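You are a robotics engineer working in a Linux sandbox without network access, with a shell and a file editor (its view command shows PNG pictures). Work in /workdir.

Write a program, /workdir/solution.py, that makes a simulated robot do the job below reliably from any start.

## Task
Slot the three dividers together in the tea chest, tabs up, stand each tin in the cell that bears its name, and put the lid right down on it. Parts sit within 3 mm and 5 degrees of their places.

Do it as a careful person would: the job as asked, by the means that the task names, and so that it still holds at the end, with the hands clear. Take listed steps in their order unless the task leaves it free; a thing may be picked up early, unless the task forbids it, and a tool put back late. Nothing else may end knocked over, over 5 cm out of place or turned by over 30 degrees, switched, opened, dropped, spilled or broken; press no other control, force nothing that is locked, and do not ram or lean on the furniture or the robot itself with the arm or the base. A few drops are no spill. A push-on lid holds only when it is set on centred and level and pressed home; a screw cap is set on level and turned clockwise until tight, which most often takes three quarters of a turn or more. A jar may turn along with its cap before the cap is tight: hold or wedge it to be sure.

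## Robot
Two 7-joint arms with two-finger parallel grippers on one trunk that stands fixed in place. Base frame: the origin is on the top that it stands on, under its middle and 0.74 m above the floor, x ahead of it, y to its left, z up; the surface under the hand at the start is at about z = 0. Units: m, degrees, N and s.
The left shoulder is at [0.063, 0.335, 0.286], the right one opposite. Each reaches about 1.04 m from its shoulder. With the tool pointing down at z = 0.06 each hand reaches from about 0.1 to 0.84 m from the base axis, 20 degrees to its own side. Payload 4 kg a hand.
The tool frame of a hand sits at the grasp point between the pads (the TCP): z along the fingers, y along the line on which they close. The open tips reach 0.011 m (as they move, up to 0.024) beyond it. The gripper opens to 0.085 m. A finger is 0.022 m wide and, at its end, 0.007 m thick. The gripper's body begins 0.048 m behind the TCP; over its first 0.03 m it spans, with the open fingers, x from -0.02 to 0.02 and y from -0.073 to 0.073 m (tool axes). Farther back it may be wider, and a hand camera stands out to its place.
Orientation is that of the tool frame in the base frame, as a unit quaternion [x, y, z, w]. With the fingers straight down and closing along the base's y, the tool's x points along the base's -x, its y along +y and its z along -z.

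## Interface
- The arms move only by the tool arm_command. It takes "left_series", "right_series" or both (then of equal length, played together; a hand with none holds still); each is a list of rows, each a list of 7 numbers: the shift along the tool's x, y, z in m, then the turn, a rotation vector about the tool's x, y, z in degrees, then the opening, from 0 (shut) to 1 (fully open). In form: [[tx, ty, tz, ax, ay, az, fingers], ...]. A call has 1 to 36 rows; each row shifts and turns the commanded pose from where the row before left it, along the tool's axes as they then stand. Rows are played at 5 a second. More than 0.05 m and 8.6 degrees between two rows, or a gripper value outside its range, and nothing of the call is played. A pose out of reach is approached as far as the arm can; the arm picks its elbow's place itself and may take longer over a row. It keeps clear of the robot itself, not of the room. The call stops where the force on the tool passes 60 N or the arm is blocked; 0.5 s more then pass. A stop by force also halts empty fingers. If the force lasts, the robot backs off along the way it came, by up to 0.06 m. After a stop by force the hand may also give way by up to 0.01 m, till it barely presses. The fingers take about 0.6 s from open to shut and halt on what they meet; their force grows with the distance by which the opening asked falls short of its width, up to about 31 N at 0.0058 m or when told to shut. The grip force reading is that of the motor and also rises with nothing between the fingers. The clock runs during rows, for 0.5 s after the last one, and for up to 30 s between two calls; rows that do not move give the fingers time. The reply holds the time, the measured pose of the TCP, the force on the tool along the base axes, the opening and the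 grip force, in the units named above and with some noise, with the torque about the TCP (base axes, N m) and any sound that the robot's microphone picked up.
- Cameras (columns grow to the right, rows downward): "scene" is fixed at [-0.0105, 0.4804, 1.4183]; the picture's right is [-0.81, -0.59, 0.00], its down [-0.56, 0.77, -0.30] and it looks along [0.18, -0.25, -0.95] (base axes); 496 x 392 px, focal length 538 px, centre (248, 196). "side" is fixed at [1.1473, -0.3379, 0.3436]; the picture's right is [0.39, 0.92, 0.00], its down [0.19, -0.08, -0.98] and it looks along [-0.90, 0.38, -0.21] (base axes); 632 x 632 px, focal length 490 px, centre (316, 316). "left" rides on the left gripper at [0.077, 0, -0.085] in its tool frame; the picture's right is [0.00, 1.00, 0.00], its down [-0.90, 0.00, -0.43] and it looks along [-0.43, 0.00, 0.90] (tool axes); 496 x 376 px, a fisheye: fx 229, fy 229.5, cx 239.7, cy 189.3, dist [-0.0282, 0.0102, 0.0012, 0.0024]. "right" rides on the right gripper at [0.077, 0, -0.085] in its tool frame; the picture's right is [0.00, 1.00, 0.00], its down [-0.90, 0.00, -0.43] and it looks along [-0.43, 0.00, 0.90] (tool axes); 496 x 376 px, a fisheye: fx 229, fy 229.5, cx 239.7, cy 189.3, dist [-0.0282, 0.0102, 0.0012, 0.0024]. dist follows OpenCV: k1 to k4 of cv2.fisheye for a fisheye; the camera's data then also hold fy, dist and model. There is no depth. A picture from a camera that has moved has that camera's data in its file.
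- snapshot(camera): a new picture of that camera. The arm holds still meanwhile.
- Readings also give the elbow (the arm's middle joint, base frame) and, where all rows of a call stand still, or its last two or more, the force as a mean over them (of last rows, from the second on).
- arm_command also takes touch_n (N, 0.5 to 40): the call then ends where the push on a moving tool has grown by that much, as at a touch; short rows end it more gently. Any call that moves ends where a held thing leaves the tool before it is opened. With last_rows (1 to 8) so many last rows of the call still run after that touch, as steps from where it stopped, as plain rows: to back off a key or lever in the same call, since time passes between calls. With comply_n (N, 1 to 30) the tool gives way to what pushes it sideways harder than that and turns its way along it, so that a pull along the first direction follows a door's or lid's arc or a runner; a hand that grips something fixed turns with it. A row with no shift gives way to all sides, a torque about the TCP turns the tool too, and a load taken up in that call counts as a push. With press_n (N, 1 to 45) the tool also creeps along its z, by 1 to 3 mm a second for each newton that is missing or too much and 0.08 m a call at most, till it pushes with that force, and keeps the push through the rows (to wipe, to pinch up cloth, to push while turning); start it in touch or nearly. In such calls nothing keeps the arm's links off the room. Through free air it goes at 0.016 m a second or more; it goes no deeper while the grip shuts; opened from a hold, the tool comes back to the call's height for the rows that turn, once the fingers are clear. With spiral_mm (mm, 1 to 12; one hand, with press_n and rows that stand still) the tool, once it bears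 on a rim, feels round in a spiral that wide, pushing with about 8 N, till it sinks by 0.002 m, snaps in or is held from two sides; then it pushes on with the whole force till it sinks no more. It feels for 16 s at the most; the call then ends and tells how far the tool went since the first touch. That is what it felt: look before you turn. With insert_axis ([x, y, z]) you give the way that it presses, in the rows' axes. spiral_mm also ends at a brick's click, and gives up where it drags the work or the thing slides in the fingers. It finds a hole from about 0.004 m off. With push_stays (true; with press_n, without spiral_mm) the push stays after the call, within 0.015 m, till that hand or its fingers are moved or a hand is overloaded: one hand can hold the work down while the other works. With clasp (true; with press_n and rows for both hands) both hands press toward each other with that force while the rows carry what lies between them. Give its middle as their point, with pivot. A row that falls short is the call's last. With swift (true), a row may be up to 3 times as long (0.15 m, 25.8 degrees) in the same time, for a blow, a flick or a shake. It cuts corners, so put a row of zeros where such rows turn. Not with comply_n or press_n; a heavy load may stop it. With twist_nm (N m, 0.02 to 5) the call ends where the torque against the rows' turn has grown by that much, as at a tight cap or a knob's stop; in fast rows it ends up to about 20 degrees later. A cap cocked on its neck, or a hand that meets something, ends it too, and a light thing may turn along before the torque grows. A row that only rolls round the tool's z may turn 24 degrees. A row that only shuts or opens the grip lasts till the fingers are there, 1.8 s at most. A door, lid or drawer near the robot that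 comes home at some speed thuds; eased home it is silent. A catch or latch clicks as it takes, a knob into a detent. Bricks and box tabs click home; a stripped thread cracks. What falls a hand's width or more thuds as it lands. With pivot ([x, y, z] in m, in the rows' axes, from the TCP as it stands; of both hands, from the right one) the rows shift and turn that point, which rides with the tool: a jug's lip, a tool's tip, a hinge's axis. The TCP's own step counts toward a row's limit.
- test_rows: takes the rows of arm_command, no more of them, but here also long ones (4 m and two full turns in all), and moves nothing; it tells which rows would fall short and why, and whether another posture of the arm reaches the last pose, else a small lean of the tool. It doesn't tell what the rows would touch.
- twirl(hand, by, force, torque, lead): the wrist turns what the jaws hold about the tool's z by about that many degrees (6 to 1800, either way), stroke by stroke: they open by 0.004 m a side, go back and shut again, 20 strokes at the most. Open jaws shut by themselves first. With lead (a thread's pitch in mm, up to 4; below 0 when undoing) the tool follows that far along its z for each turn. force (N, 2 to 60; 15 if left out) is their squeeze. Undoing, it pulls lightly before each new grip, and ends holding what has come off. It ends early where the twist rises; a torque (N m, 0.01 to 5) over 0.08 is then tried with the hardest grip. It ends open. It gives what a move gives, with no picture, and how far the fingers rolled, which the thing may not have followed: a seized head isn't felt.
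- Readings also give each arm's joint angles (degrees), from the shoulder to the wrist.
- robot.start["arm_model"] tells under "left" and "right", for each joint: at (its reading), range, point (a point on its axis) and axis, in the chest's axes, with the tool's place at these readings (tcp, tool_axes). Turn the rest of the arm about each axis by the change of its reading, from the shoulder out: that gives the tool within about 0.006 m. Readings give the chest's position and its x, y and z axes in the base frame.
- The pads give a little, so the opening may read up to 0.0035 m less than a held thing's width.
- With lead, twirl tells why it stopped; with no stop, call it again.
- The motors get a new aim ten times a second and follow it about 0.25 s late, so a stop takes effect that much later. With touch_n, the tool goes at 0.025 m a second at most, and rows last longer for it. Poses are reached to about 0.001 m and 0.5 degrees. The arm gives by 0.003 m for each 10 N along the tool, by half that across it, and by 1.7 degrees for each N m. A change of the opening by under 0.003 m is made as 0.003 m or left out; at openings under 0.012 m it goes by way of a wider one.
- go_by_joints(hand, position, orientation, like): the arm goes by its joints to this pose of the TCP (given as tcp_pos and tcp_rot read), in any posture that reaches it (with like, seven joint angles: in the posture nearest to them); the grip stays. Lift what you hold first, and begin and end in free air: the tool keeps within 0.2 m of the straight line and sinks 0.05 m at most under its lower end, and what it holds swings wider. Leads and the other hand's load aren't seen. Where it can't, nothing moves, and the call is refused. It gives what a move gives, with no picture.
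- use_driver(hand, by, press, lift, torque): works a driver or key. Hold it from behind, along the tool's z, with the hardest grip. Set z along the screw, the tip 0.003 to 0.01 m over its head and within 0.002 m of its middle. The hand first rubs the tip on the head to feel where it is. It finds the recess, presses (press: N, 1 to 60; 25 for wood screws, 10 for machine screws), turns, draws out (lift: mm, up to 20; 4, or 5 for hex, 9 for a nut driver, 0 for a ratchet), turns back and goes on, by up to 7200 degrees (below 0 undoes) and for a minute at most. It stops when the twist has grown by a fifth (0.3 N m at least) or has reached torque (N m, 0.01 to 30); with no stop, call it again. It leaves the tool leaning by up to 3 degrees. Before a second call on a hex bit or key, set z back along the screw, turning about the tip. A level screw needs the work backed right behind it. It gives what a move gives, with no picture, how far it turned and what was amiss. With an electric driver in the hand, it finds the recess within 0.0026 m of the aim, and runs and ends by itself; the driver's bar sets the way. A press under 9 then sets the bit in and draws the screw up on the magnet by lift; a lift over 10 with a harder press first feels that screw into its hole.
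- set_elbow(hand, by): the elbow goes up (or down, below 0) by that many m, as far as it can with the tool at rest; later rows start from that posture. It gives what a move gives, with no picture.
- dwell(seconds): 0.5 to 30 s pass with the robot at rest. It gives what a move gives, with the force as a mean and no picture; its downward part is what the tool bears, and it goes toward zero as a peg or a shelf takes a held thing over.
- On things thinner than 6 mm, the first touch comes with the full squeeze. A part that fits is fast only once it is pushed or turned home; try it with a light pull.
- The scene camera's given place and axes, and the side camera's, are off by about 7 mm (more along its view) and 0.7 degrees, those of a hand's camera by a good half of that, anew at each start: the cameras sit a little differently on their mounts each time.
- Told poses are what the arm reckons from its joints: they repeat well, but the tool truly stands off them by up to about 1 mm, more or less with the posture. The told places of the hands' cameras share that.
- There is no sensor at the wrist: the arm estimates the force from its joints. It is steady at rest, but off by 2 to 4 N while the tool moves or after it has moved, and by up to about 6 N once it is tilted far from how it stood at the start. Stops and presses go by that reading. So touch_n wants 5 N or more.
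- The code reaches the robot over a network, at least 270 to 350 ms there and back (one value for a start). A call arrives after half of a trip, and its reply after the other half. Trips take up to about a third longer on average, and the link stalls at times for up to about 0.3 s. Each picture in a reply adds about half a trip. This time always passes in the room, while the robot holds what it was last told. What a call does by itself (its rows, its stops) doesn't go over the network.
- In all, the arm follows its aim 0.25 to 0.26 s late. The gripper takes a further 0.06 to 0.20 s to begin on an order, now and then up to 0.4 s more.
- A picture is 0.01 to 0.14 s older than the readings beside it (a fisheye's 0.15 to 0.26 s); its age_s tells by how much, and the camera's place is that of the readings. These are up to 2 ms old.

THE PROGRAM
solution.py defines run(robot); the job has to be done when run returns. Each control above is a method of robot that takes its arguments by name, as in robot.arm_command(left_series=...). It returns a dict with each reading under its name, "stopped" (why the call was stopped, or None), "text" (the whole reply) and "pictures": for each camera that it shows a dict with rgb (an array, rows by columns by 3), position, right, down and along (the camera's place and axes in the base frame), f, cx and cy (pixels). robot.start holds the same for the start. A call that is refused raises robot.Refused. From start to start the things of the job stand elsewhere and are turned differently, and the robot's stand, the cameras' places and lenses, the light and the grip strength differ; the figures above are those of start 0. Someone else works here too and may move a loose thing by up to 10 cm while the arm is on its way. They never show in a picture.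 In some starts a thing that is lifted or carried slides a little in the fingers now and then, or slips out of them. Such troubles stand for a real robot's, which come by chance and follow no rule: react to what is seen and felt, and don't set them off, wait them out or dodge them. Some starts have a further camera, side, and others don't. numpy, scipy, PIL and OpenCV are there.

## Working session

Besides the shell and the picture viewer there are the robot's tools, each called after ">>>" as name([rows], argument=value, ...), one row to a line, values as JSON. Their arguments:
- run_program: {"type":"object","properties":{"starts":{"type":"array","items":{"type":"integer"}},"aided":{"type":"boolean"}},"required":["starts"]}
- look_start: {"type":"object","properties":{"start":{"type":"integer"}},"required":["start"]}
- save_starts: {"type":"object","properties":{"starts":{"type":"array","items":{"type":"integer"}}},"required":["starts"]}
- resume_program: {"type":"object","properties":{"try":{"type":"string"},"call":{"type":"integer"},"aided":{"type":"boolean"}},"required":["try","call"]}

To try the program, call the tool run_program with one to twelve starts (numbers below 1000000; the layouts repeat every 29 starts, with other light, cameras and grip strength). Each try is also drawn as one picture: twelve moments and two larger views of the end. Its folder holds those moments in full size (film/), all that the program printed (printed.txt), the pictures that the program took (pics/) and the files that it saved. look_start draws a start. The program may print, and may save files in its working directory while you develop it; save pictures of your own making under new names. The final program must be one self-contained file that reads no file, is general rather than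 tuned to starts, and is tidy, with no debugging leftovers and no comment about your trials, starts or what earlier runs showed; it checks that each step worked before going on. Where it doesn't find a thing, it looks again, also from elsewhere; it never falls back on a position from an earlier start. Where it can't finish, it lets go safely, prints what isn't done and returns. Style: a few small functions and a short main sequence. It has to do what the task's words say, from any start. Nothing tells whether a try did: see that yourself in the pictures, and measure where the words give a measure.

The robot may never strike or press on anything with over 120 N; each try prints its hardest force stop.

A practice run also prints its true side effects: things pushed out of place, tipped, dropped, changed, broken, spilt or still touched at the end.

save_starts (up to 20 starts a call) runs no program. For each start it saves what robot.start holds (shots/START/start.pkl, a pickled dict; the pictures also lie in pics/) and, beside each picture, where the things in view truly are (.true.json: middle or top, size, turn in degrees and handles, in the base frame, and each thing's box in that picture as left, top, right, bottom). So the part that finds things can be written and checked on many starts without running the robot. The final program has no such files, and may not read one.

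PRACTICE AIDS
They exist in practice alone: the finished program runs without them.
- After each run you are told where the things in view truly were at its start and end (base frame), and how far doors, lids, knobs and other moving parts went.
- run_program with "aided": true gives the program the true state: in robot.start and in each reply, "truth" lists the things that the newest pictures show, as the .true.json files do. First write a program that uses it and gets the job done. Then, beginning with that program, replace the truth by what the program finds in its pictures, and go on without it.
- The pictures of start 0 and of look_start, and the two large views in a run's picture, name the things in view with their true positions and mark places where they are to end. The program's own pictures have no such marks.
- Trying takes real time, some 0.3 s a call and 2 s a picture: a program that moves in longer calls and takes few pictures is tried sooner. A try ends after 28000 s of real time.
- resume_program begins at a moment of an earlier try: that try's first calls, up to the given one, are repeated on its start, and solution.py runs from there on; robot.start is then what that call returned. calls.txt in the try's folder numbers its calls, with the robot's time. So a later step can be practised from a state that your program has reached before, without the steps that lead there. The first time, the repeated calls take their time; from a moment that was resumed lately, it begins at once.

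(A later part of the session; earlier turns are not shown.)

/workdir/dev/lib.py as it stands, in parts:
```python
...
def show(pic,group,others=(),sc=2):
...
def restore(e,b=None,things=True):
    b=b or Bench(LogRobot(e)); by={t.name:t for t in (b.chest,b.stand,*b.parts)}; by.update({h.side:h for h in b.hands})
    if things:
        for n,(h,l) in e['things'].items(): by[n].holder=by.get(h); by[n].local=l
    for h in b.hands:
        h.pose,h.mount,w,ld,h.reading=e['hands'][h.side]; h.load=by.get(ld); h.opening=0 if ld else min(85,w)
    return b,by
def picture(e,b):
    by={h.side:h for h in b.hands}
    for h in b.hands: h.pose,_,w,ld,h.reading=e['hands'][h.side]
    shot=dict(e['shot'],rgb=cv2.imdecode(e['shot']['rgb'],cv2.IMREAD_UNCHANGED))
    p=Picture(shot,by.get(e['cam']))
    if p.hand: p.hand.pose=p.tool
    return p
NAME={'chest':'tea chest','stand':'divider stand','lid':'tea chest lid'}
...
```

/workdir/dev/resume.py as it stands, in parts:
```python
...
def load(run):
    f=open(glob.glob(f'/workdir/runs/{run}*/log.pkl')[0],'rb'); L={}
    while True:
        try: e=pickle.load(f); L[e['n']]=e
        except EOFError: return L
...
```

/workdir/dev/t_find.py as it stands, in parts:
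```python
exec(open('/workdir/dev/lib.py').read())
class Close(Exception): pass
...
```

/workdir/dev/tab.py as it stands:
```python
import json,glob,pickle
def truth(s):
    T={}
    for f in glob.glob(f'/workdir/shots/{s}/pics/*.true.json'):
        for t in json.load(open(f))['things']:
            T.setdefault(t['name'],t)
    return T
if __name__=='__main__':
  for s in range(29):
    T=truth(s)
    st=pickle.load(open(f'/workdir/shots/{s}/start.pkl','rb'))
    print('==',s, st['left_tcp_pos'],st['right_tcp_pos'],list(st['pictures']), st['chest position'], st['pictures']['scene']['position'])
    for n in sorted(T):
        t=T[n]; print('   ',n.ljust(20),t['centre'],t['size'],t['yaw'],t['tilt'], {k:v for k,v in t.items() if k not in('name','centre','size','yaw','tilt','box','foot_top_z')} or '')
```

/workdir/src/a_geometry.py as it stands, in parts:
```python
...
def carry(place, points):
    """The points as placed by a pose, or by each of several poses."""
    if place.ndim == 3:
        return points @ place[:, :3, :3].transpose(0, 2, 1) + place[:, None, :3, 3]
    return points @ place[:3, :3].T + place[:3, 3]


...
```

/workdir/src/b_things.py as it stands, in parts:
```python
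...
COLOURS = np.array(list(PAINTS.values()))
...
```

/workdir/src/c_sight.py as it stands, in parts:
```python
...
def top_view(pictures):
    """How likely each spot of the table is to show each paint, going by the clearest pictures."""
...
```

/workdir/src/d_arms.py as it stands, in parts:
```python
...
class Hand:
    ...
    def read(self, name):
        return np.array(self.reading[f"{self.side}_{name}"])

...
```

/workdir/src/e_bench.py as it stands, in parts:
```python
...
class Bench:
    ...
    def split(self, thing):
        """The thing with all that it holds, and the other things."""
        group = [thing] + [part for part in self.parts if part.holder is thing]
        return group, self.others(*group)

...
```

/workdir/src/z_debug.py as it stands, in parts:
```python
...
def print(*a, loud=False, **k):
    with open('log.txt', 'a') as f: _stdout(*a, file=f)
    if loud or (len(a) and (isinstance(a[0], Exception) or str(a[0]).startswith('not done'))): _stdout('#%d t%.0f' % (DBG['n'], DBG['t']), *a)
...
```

```bash
cd /workdir; cat > dev/see.py <<'E'
"""see.py RUN thing n1 n2 ... : pictures with the believed outline (state at next snapshot if '+')"""
exec(open('/workdir/dev/lib.py').read())
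L=load(sys.argv[1]); ims=[]; K=sorted(L)
for a in sys.argv[3:]:
    n=int(a.rstrip('+')); e=L[n]; b,by=restore(e); pic=picture(e,b)
    if a.endswith('+'):
        i=K.index(n)+1
        while K[i]==K[i-1]+1 and i+1<len(K): i+=1
        b2,by2=restore(L[K[i]])
        for t in (b.chest,b.stand,*b.parts):
            h,l=L[K[i]]['things'][t.name]; t.holder=by.get(h); t.local=l
    t=[v for k,v in by.items() if k.startswith(sys.argv[2])]
    g,o=b.split(t[0]) if t else ([],[])
    im=show(pic,g,o); cv2.putText(im,a,(10,30),0,1,(0,255,255),2); ims.append(im)
if len(ims)>1 and len(ims)%2: ims.append(ims[0]*0)
cv2.imwrite('/workdir/pics/m.png',ims[0] if len(ims)==1 else np.vstack([np.hstack(ims[i:i+2]) for i in range(0,len(ims),2)]))
E
grep -n snap runs/010_start0/log.txt | tail -14 | tr '\n' ' '; python dev/see.py 010_start0 lemon 112 118
```

```text
220:#115 snap left 226:#118 snap left 233:#121 snap left 235:#123 snap left 237:#125 snap left 240:#128 snap right 242:#130 snap right 244:#132 snap right 279:#135 snap left 281:#137 snap left 283:#139 snap left 286:#142 snap right 288:#144 snap right 290:#146 snap right 
```

```bash
cd /workdir; python dev/see.py 010_start3 twin 43 44 43+ 44+
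```

```text
(no output)
```

View /workdir/pics/m.png

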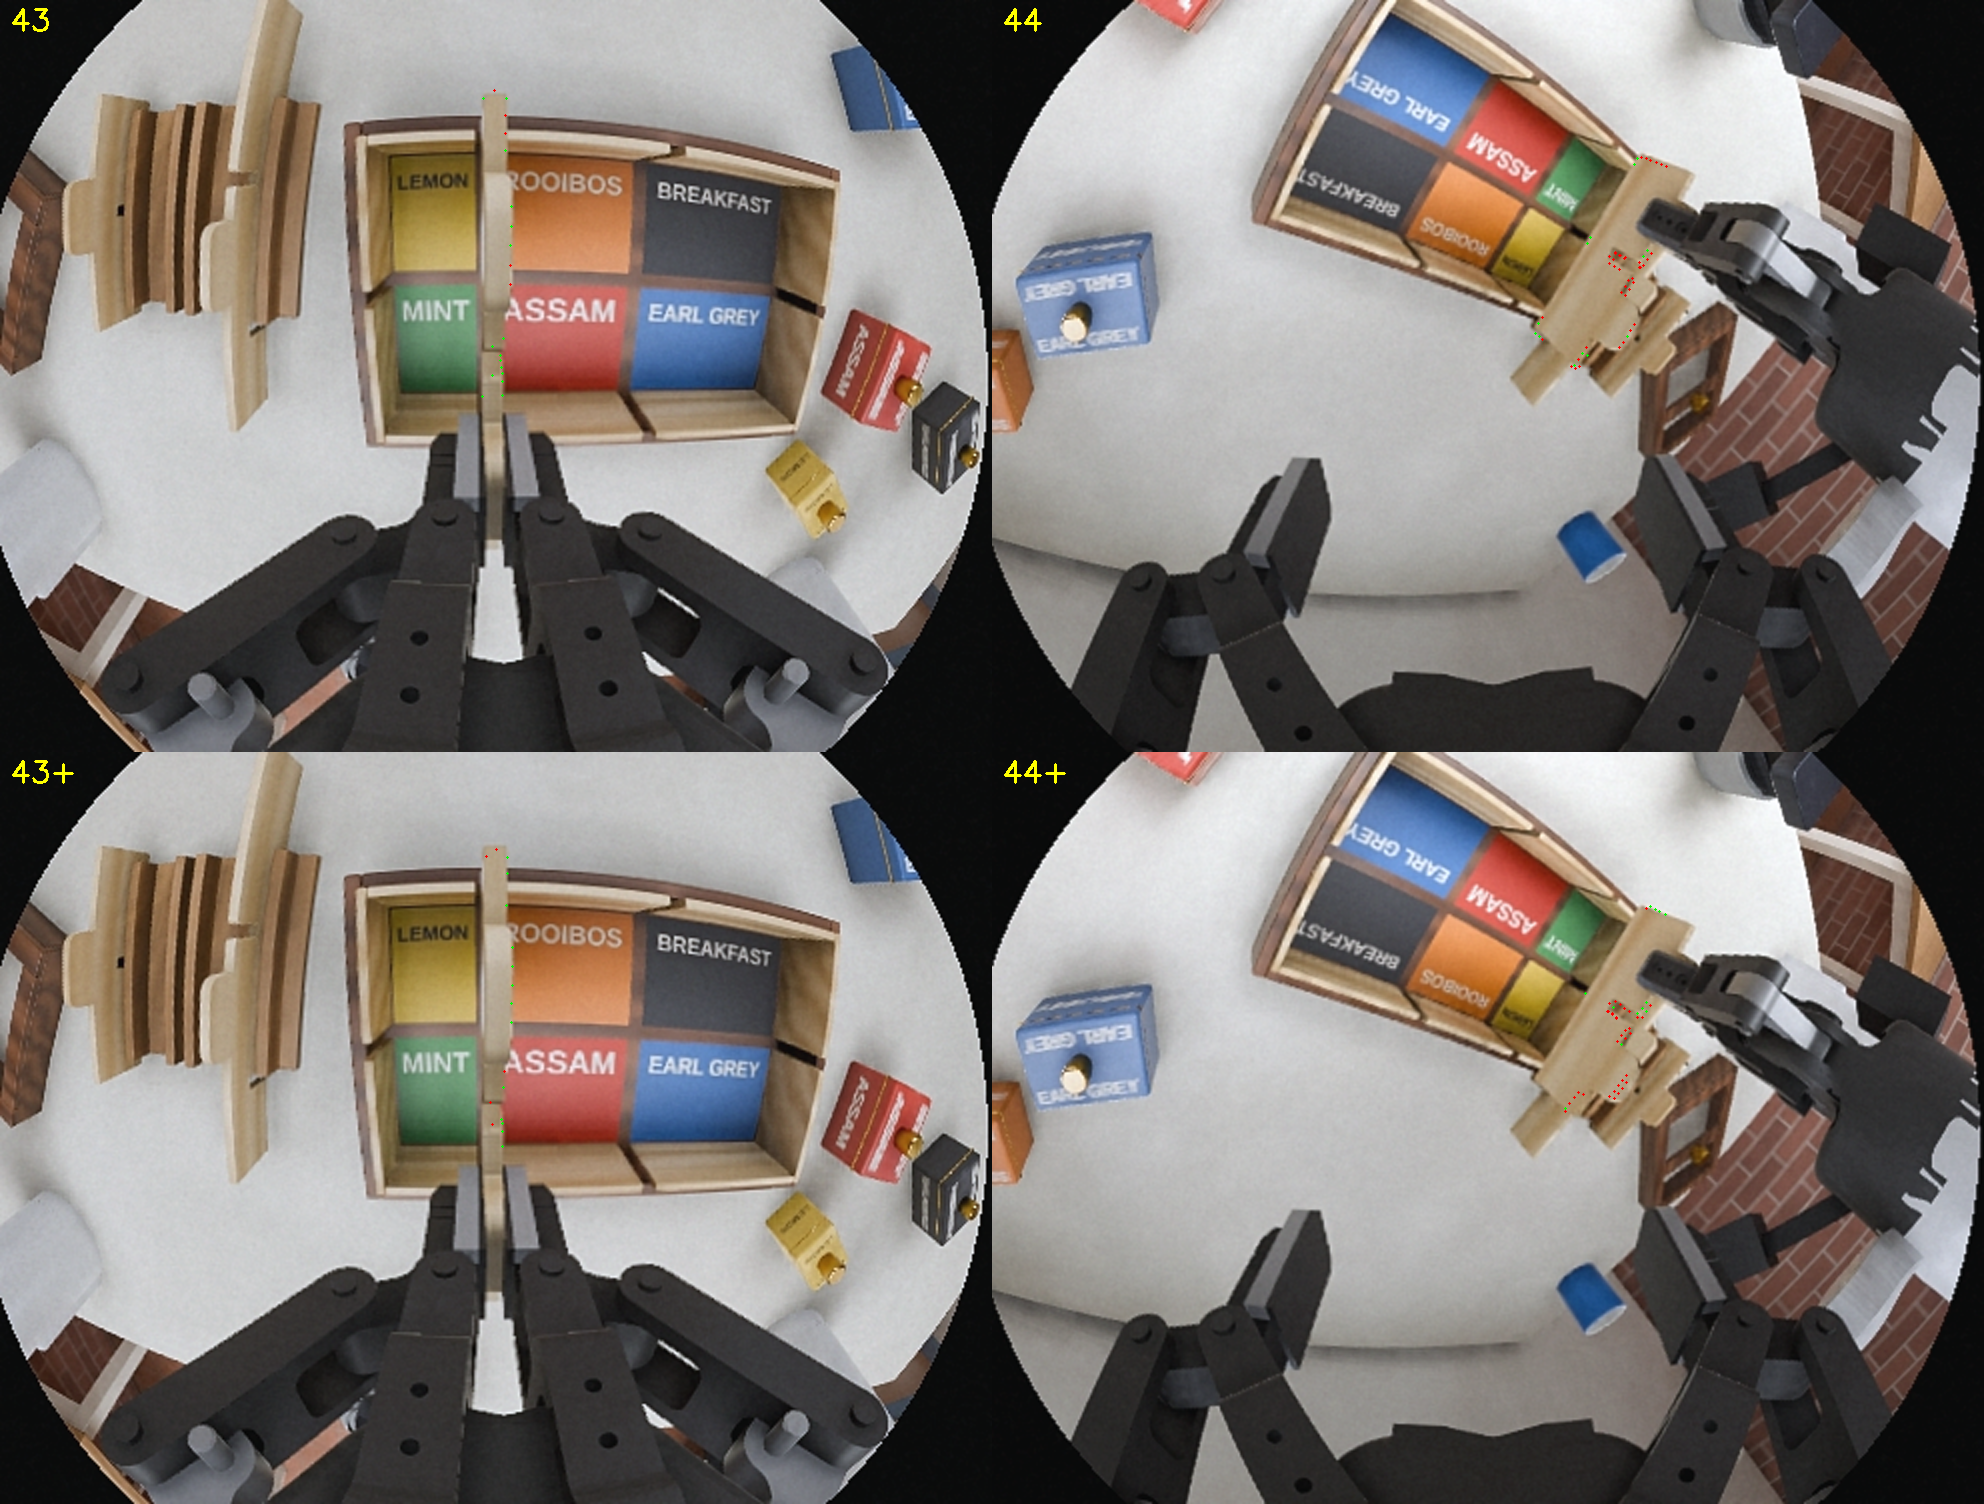

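```bash
cd /workdir; python dev/see.py 010_start5 lemon 116 116+ 119 119+
```

```text
(no output)
```

View /workdir/pics/m.png

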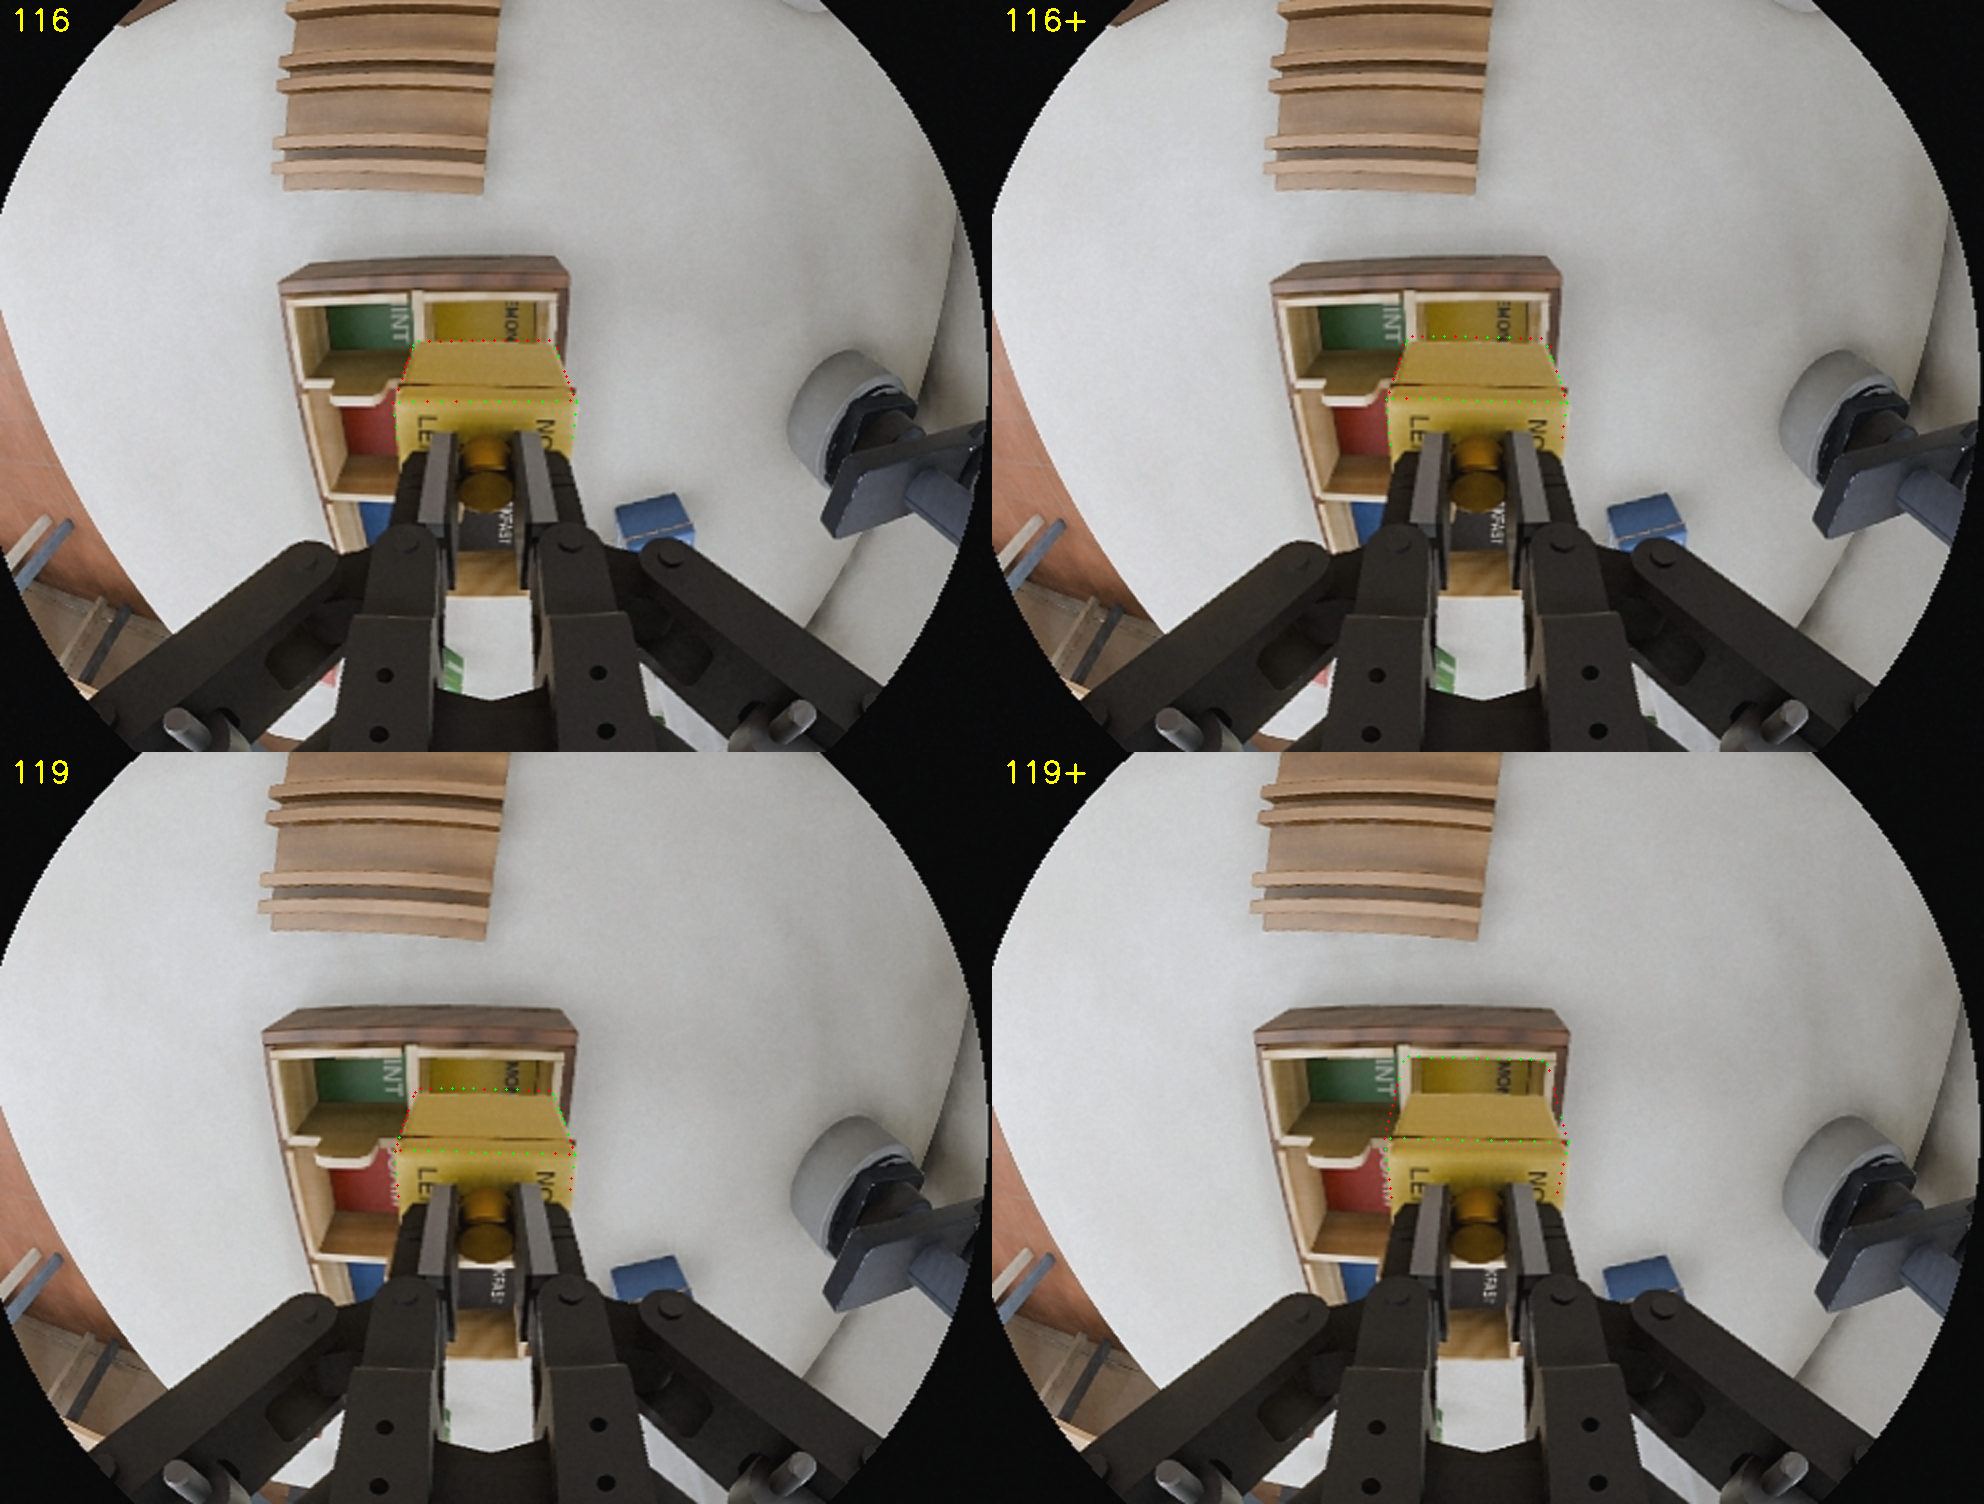

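```bash
cd /workdir; cat > dev/t_slide.py <<'E'
exec(open('/workdir/dev/lib.py').read())
for run in sorted(sum([glob.glob('/workdir/runs/%s*'%a) for a in sys.argv[1:]],[])):
    L=load(run.split('/')[-1]); print(run[-12:]); last=None; line=''
    for n,e in L.items():
        for s,(P,m,w,ld,rd) in e['hands'].items():
            if ld and e['cam']==s:
                t=[t for t in e['truth'] if t['name']==NAME.get(ld,ld)]
                if not t: continue
                t=t[0]; b,by=restore(e); T=picture(e,b).tool
                v=carry(inv(T),1e3*np.array(t['centre']))
                if ld!=last: line+='\n   '+ld[:8]; last=ld; v0=v+99
                if norm(v-v0)>1.8: line+=' #%d[%.0f %.0f %.0f]t%s'%(n,*v,t['tilt']); v0=v
    print(line)
E
python dev/t_slide.py 010; grep -h '!!' runs/010*/log.txt | cut -c1-220 | head -20; sed -n '/^#1[0-9] /,/^#26 /p' runs/010_start14/log.txt | cut -c1-170 | grep -v 'measure' | tail -22
```

```text
s/010_start0

   twin tab #43[30 1 25]t2
   long div #66[-17 1 25]t1
   middle t #90[-21 -1 27]t2
   lemon ti #112[-1 1 46]t2 #121[-1 -1 46]t2 #137[-1 1 47]t2
/010_start14

   twin tab #69[-28 1 25]t2
   long div #92[-19 1 25]t2
   middle t #115[-22 -1 26]t2
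   lemon ti #137[-1 1 40]t1
s/010_start3

   twin tab #43[26 -1 24]t2 #87[28 -0 24]t60 #94[27 -1 27]t4 #98[25 -1 28]t4 #109[28 0 28]t63 #133[-30 1 28]t30 #137[-30 -1 29]t11 #145[-29 1 30]t9 #160[-31 -2 30]t38 #175[-28 1 32]t19 #183[-28 0 35]t13 #187[-27 -0 37]t16 #199[-26 1 38]t16 #203[-24 0 39]t17 #207[-26 1 36]t20
s/010_start5

   twin tab #43[28 -0 25]t2
   long div #66[-17 1 26]t2
   middle t #94[-22 0 26]t2
   lemon ti #116[2 1 40]t0 #128[-0 -1 40]t0
#50 t167 L arm 8 [290.8   0.8  65. ] F [0.9, 1.5, 0.5] w4.8 q [ 28  40 -40 113  40  41  92] {'touch_n': 6} !! stopped in row 7 (left hand): the force on the tool changed by as much as was asked; the commanded pose now li
#73 t232 L arm 9 [265.8  43.6  65.3] F [0.0, 0.6, 0.0] w4.8 q [ 31  34 -30 122  30  32  10] {'touch_n': 6} !! stopped in row 9 (left hand): the force on the tool changed by as much as was asked; the commanded pose now li
#50 t164 L arm 9 [331.3 -70.1  65.6] F [-0.8, -0.1, 3.2] w4.7 q [ 32  48 -40  96  37  50  97] {'touch_n': 6} !! stopped in row 9 (left hand): the force on the tool changed by as much as was asked; the commanded pose now 
#77 t235 L arm 8 [307.1 -29.   65.5] F [-0.6, -0.3, 2.1] w4.7 q [ 36  40 -28 105  25  42  16] {'touch_n': 6} !! stopped in row 7 (left hand): the force on the tool changed by as much as was asked; the commanded pose now 
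#131 t373 L arm 12 [504.5 139.4 272.1] F [-1.3, -0.5, 1.8] w0.0 q [ 17  26 -10  80   5  74 -47]  !! heard: thud stopped in row 12 (left hand): the held thing left the tool; the commanded pose is now the measured one
#10 t34 R arm 11 [ 300.4 -560.2  269.5] F [0.8, -1.9, 0.0] w85.2 q [-32   6  13 108  -2  66 -34]  
#11 snap right
#12 t39 R arm 18 [ 168.1 -160.7  269.5] F [0.4, -1.3, 0.0] w85.2 q [ 15 -15 -32 124  -8  69 -42]  
#13 snap right
#14 t43 R arm 12 [ 458.9 -141.   269.7] F [-1.1, -0.5, 1.0] w85.2 q [  6  23 -28  88  11  72 -35]  
#15 snap right
#16 t47 R arm 14 [ 398.2 -499.6  272.8] F [-0.9, -0.5, 0.0] w85.2 q [-35  12 -10 100   2  68  -1]  
    find chest None [339.51  -5.99  -2.76   0.07   0.09 167.08] true [341.  -4.] z0 yaw 168.0 tilt 0 (5.0s)
#17 t58 L arm 24 [339.2  -6.1 130.1] F [1.4, 0.0, 1.5] w85.2 q [ 19  39 -49 102  35  55  48]  
#18 snap left
#19 t63 L arm 17 [309.2  -7.7 160.7] F [-0.3, -0.2, 2.6] w85.2 q [ 33  28 -29 103  16  53 -19]  
#20 snap left
#21 t67 L arm 14 [388.8  -6.6 130.9] F [0.1, -1.4, 1.9] w85.2 q [ 41  33  -7  97   5  50 -80]  
#22 snap left
#23 t69 L arm 6 [309.7  -6.6 130.8] F [-1.6, 0.0, 2.2] w85.2 q [ 48  28  -7 106   4  46 -87]  
#24 snap left
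   TROUBLE in calibrate the left camera's views of the chest disagree
the left camera's views of the chest disagree
#25 t78 L arm 22 [399.2 499.8 270.8] F [0.9, -1.0, 0.5] w85.2 q [-21  12   7 100  -2  68   3]  
#26 t81 L arm 14 [344.2 559.3 271. ] F [0.1, -0.8, 1.9] w85.2 q [-21  10  21 103  -4  68 -56]  
```

```bash
cd /workdir; sed -n '/^#14[5-9] /,$p' runs/010_start5/log.txt | cut -c1-150 | tail -22; echo; sed -n '/^#133 /,/^#134/p' runs/010_start0/log.txt | cut -c1-150 | tail -14; for s in 0 5 14; do grep -E 'misfit|is_home' runs/010_start$s/log.txt | cut -c1-130 | head -16; done
```

```text
    measure stand 0.18 [263.73 704.34   0.15   0.01  -0.06 -90.49] true [ 312. -225.] z0 yaw 81.0 tilt 0 (0.5s)
    measure stand 0.23 [ 288.06 -219.13   -0.06   -0.02   -0.02  101.44] true [ 312. -225.] z0 yaw 81.0 tilt 0 (0.3s)
    measure stand 0.23 [ 288.06 -219.13   -0.06    0.01   -0.02  -78.56] true [ 312. -225.] z0 yaw 81.0 tilt 0 (0.3s)
    find stand None [ 305.37 -270.47    0.39    0.1    -0.06   -9.61] true [ 312. -225.] z0 yaw 81.0 tilt 0 (4.8s)
    measure lemon tin 0.87 [541.96 164.93  -0.41   0.05  -0.     1.2 ] true [540. 164.] z0 yaw -1.0 tilt 0 (0.2s)
    measure lemon tin 0.99 [349.28 271.22  -0.63  -0.01   0.1  118.9 ] true [540. 164.] z0 yaw -1.0 tilt 0 (0.2s)
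    measure lemon tin 0.25 [ -69.03 -342.86    0.11    0.02    0.04  -49.37] true [540. 164.] z0 yaw -1.0 tilt 0 (0.3s)
    find lemon tin None [541.96 164.93  -0.41   0.05  -0.     1.2 ] true [540. 164.] z0 yaw -1.0 tilt 0 (1.8s)
    measure rooibos tin 0.73 [372.77 185.82  -0.82  -0.15  -0.19  88.69] true [366. 184.] z0 yaw 89.0 tilt 0 (0.3s)
    measure rooibos tin 0.80 [ 292.7  -201.67   -0.42   -0.03   -0.21  170.61] true [366. 184.] z0 yaw 89.0 tilt 0 (0.2s)
    measure rooibos tin 0.40 [ 481.78 -673.87   -0.02   -0.14   -0.01    0.08] true [366. 184.] z0 yaw 89.0 tilt 0 (0.2s)
    measure rooibos tin 0.36 [474.18 674.03  -0.06  -0.03  -0.07 179.93] true [366. 184.] z0 yaw 89.0 tilt 0 (0.2s)
    find rooibos tin None [372.77 185.82  -0.82  -0.15  -0.19  88.69] true [366. 184.] z0 yaw 89.0 tilt 0 (2.1s)
    measure breakfast tin 0.25 [-15.73   9.52   0.19  -0.01  -0.07  22.02] true [468. 457.] z0 yaw -100.0 tilt 0 (0.3s)
    measure breakfast tin 0.44 [  24.62  -13.24    0.39    0.06    0.09 -145.38] true [468. 457.] z0 yaw -100.0 tilt 0 (0.3s)
#147 t436 R arm 26 [107.2 -61.8 157.2] F [-0.8, -1.8, -2.4] w85.1 q [ 22  21 -53 126   4  46  63]  
#148 snap right
    measure breakfast tin 0.17 [  17.64  -20.93    0.04    0.      0.   -159.23] true [468. 457.] z0 yaw -100.0 tilt 0 (0.3s)
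#149 t443 R arm 26 [ 398.4 -499.2  269. ] F [-1.3, -1.8, 0.0] w85.1 q [-25  12   3 100  -1  68   3]  
   TROUBLE in find there is no room for the hands
there is no room for the hands
not done: ['lemon tin', 'rooibos tin', 'breakfast tin', 'mint tin', 'assam tin', 'earl grey tin', 'lid']

    measure stand 0.24 [ 245.01  -91.65   -0.57    0.05    0.01 -177.83] true [ 246. -149.] z0 yaw 88.0 tilt 0 (0.4s)
    measure stand 0.12 [ 198.66 -142.8    -0.2    -0.02    0.03   87.96] true [ 246. -149.] z0 yaw 88.0 tilt 0 (0.5s)
    measure stand 0.12 [ 198.66 -142.8    -0.2    -0.03   -0.02  -92.04] true [ 246. -149.] z0 yaw 88.0 tilt 0 (0.5s)
    find stand None [ 245.73 -150.33    0.      0.      0.03   -2.24] true [ 246. -149.] z0 yaw 88.0 tilt 0 (5.2s)
    measure rooibos tin 1.00 [187.35 280.19  -0.04   0.08  -0.06 122.09] true [186. 281.] z0 yaw -58.0 tilt 0 (0.3s)
    measure rooibos tin 0.32 [206.71 255.01   0.15  -0.04   0.   130.65] true [186. 281.] z0 yaw -58.0 tilt 0 (0.2s)
    find rooibos tin None [187.35 280.19  -0.04   0.08  -0.06 122.09] true [186. 281.] z0 yaw -58.0 tilt 0 (1.7s)
    measure breakfast tin 0.30 [-22.61  12.51  -0.02   0.04   0.03  45.61] true [409. 481.] z0 yaw -148.0 tilt 0 (0.3s)
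    measure breakfast tin 0.37 [398.49 488.7   -0.01   0.04  -0.01   1.14] true [409. 481.] z0 yaw -148.0 tilt 0 (0.3s)
    measure breakfast tin 0.42 [693.82 237.71   0.12   0.02  -0.05  90.36] true [409. 481.] z0 yaw -148.0 tilt 0 (0.2s)
    measure breakfast tin 0.31 [  33.53    2.84   -0.01   -0.01    0.08 -126.3 ] true [409. 481.] z0 yaw -148.0 tilt 0 (0.3s)
   TROUBLE in find there is no room for the hands
there is no room for the hands
#134 t413 L arm 8 [318.8 560.3 271.7] F [1.1, 0.2, -1.5] w16.0 q [-35   8   7 105  -1  67 -12]  
    misfit [ 2.48 19.32 19.64] [ 2.45  0.89 19.48 -0.27  0.14 -0.5 ] (0.0s)
    misfit [ 0.54 -0.43 -0.21] [ 0.54 -0.2  -0.32  0.17 -0.1  -0.05] (0.0s)
    misfit [0.57 0.09 0.1 ] [ 0.05  0.54  0.1  -0.04  0.01  0.03] (0.0s)
    is_home twin tab divider True [ 0.22  0.52  0.07  0.01  0.03 -0.05] true [263.   3.] z10 yaw 176.0 tilt 0 (0.0s)
    misfit [ 0.61 18.84 19.74] [ 0.61 -0.02 19.29  0.48 -0.24 -0.02] (0.0s)
    misfit [ 0.61 -0.32 -0.12] [ 0.46 -0.27 -0.22 -0.93 -0.04  0.19] (0.0s)
    misfit [0.22 0.17 0.37] [ 0.22  0.2   0.27  0.48 -0.04  0.01] (0.0s)
    is_home long divider True [-0.49  0.31  0.15  0.37 -0.08  0.04] true [266.  61.] z10 yaw 86.0 tilt 0 (0.0s)
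    misfit [ 2.9  12.47 21.45] [-2.73  0.03 16.96  0.09  4.15 -0.04] (0.0s)
    misfit [ 0.38 -0.23  0.57] [ 0.24  0.37  0.17 -0.04 -0.37  0.  ] (0.0s)
    misfit [0.25 0.69 0.81] [-0.19 -0.17  0.75 -0.25 -0.04  0.08] (0.0s)
    is_home middle tab divider True [-0.19 -0.17  0.75 -0.25 -0.04  0.08] true [268.  77.] z10 yaw 176.0 tilt 0 (0.0s)
    misfit [ 3.8  13.28 15.38] [-3.47 -1.5  14.33 -1.32  1.59  0.72] (0.0s)
    misfit [11.48 -9.62 -0.93] [ 10.76  -0.21  -5.28  -0.37 -14.33  -0.39] (0.0s)
    misfit [ 2.4  19.82 20.56] [-1.15  1.97 20.19 -0.25  0.33 -0.4 ] (0.0s)
    misfit [ 0.19 -0.51 -0.37] [ 0.03 -0.07 -0.44  0.01  0.06  0.11] (0.0s)
    misfit [ 0.8  -0.94  0.52] [ 0.05  0.66 -0.21  0.44 -0.66  0.13] (0.0s)
    is_home twin tab divider True [ 0.12  0.69 -0.23  0.39 -0.59 -0.07] true [304. -69.] z10 yaw 176.0 tilt 0 (0.0s)
    misfit [ 2.05 19.63 20.98] [ 2.04 -0.39 20.31  0.48 -0.36  0.1 ] (0.0s)
    misfit [ 1.48 -0.41  0.29] [-0.53 -1.09 -0.06 -1.28  0.16  0.21] (0.0s)
    misfit [ 0.37 -0.71  0.32] [-0.06 -0.04 -0.2  -0.43  0.27 -0.18] (0.0s)
    misfit [0.44 0.52 1.2 ] [-0.19 -0.14  0.86  1.04 -0.17 -0.16] (0.0s)
    is_home long divider True [-0.22  0.67  0.89  0.86 -0.16 -0.2 ] true [307. -11.] z10 yaw 86.0 tilt 0 (0.0s)
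    misfit [ 1.68 18.92 20.33] [ 1.66 -0.56 19.63  0.13  0.65 -0.22] (0.0s)
    misfit [ 0.55 -0.13 -0.04] [-0.55 -0.47 -0.08 -0.13 -0.04 -0.02] (0.0s)
    misfit [ 0.88 -1.08  0.24] [ 0.87 -0.03 -0.42  0.1  -0.6   0.23] (0.0s)
    is_home middle tab divider True [ 0.87 -0.07 -0.42  0.09 -0.61  0.07] true [309.   4.] z10 yaw 176.0 tilt 0 (0.0s)
    misfit [ 2.27 15.67 16.9 ] [-1.48 -0.85 16.29  0.13  1.92 -1.77] (0.0s)
    misfit [13.11 -4.06  2.43] [-12.7   -0.96  -0.82  -0.26  10.58  -0.31] (0.0s)
    misfit [11.67 -7.23 -6.06] [-11.46  -1.19  -6.64  -0.16   1.72  -0.47] (0.0s)
    misfit [ 0.8  19.37 20.39] [ 0.54 -0.58 19.88  0.33 -0.46  0.21] (0.0s)
    misfit [ 0.41 -0.76 -0.55] [ 0.25 -0.19 -0.65  0.02  0.09  0.21] (0.0s)
    misfit [ 0.89 -0.42  0.49] [ 0.89 -0.07  0.03 -0.2  -0.41  0.02] (0.0s)
    is_home twin tab divider True [ 1.37 -0.08 -0.04 -0.19 -0.38 -0.31] true [453.   0.] z10 yaw -103.0 tilt 0 (0.0s)
    misfit [ 1.38 19.62 20.37] [ 1.37 -0.   20.   -0.16 -0.2   0.1 ] (0.0s)
    misfit [0.49 0.13 0.69] [ 0.49 -0.18  0.41 -0.32 -0.15  0.05] (0.0s)
    misfit [ 0.67 -0.26 -0.02] [ 0.28  0.37 -0.14  0.59  0.05 -0.17] (0.0s)
    is_home long divider True [-0.4   0.53 -0.24  0.42  0.02 -0.06] true [396.  13.] z10 yaw 168.0 tilt 0 (0.0s)
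    misfit [ 0.97 18.57 19.91] [ 0.5  -0.8  19.24 -0.05  0.62 -0.15] (0.0s)
    misfit [ 0.25 -0.89 -0.51] [-0.25 -0.08 -0.7   0.03  0.17 -0.09] (0.0s)
    misfit [ 1.07 -0.16 -0.04] [-0.58  0.72 -0.1   1.05  0.01  0.32] (0.0s)
    is_home middle tab divider True [-0.64  0.86 -0.11  0.59  0.02  0.28] true [382.  17.] z10 yaw -102.0 tilt 0 (0.0s)
    misfit [ 4.18 20.05 22.3 ] [ 4.15  2.63 21.18  0.59 -2.92 -0.03] (0.0s)
```

```bash
cd /workdir; cat > dev/t_top.py <<'E'
exec(open('/workdir/dev/lib.py').read())
L=load(sys.argv[1]); K=[k for k in L if k>=int(sys.argv[2])][:6]; print(K); b,by=restore(L[K[0]])
pics=[picture(L[k],b) for k in K]
v=top_view(pics); im=((v@COLOURS*.7).clip(0,1)**(1/2.2)*255).astype(np.uint8)[::-1,::-1,::-1]
im=cv2.resize(im,(1488,744),interpolation=cv2.INTER_NEAREST)
S=[show(p,None,sc=1) for p in pics]
cv2.imwrite('/workdir/pics/m.png',np.vstack([im,np.hstack(S[:3]),np.hstack(S[3:])]))
E
python dev/t_top.py 010_start5 133
```

```text
[134, 136, 138, 141, 143, 145]
```

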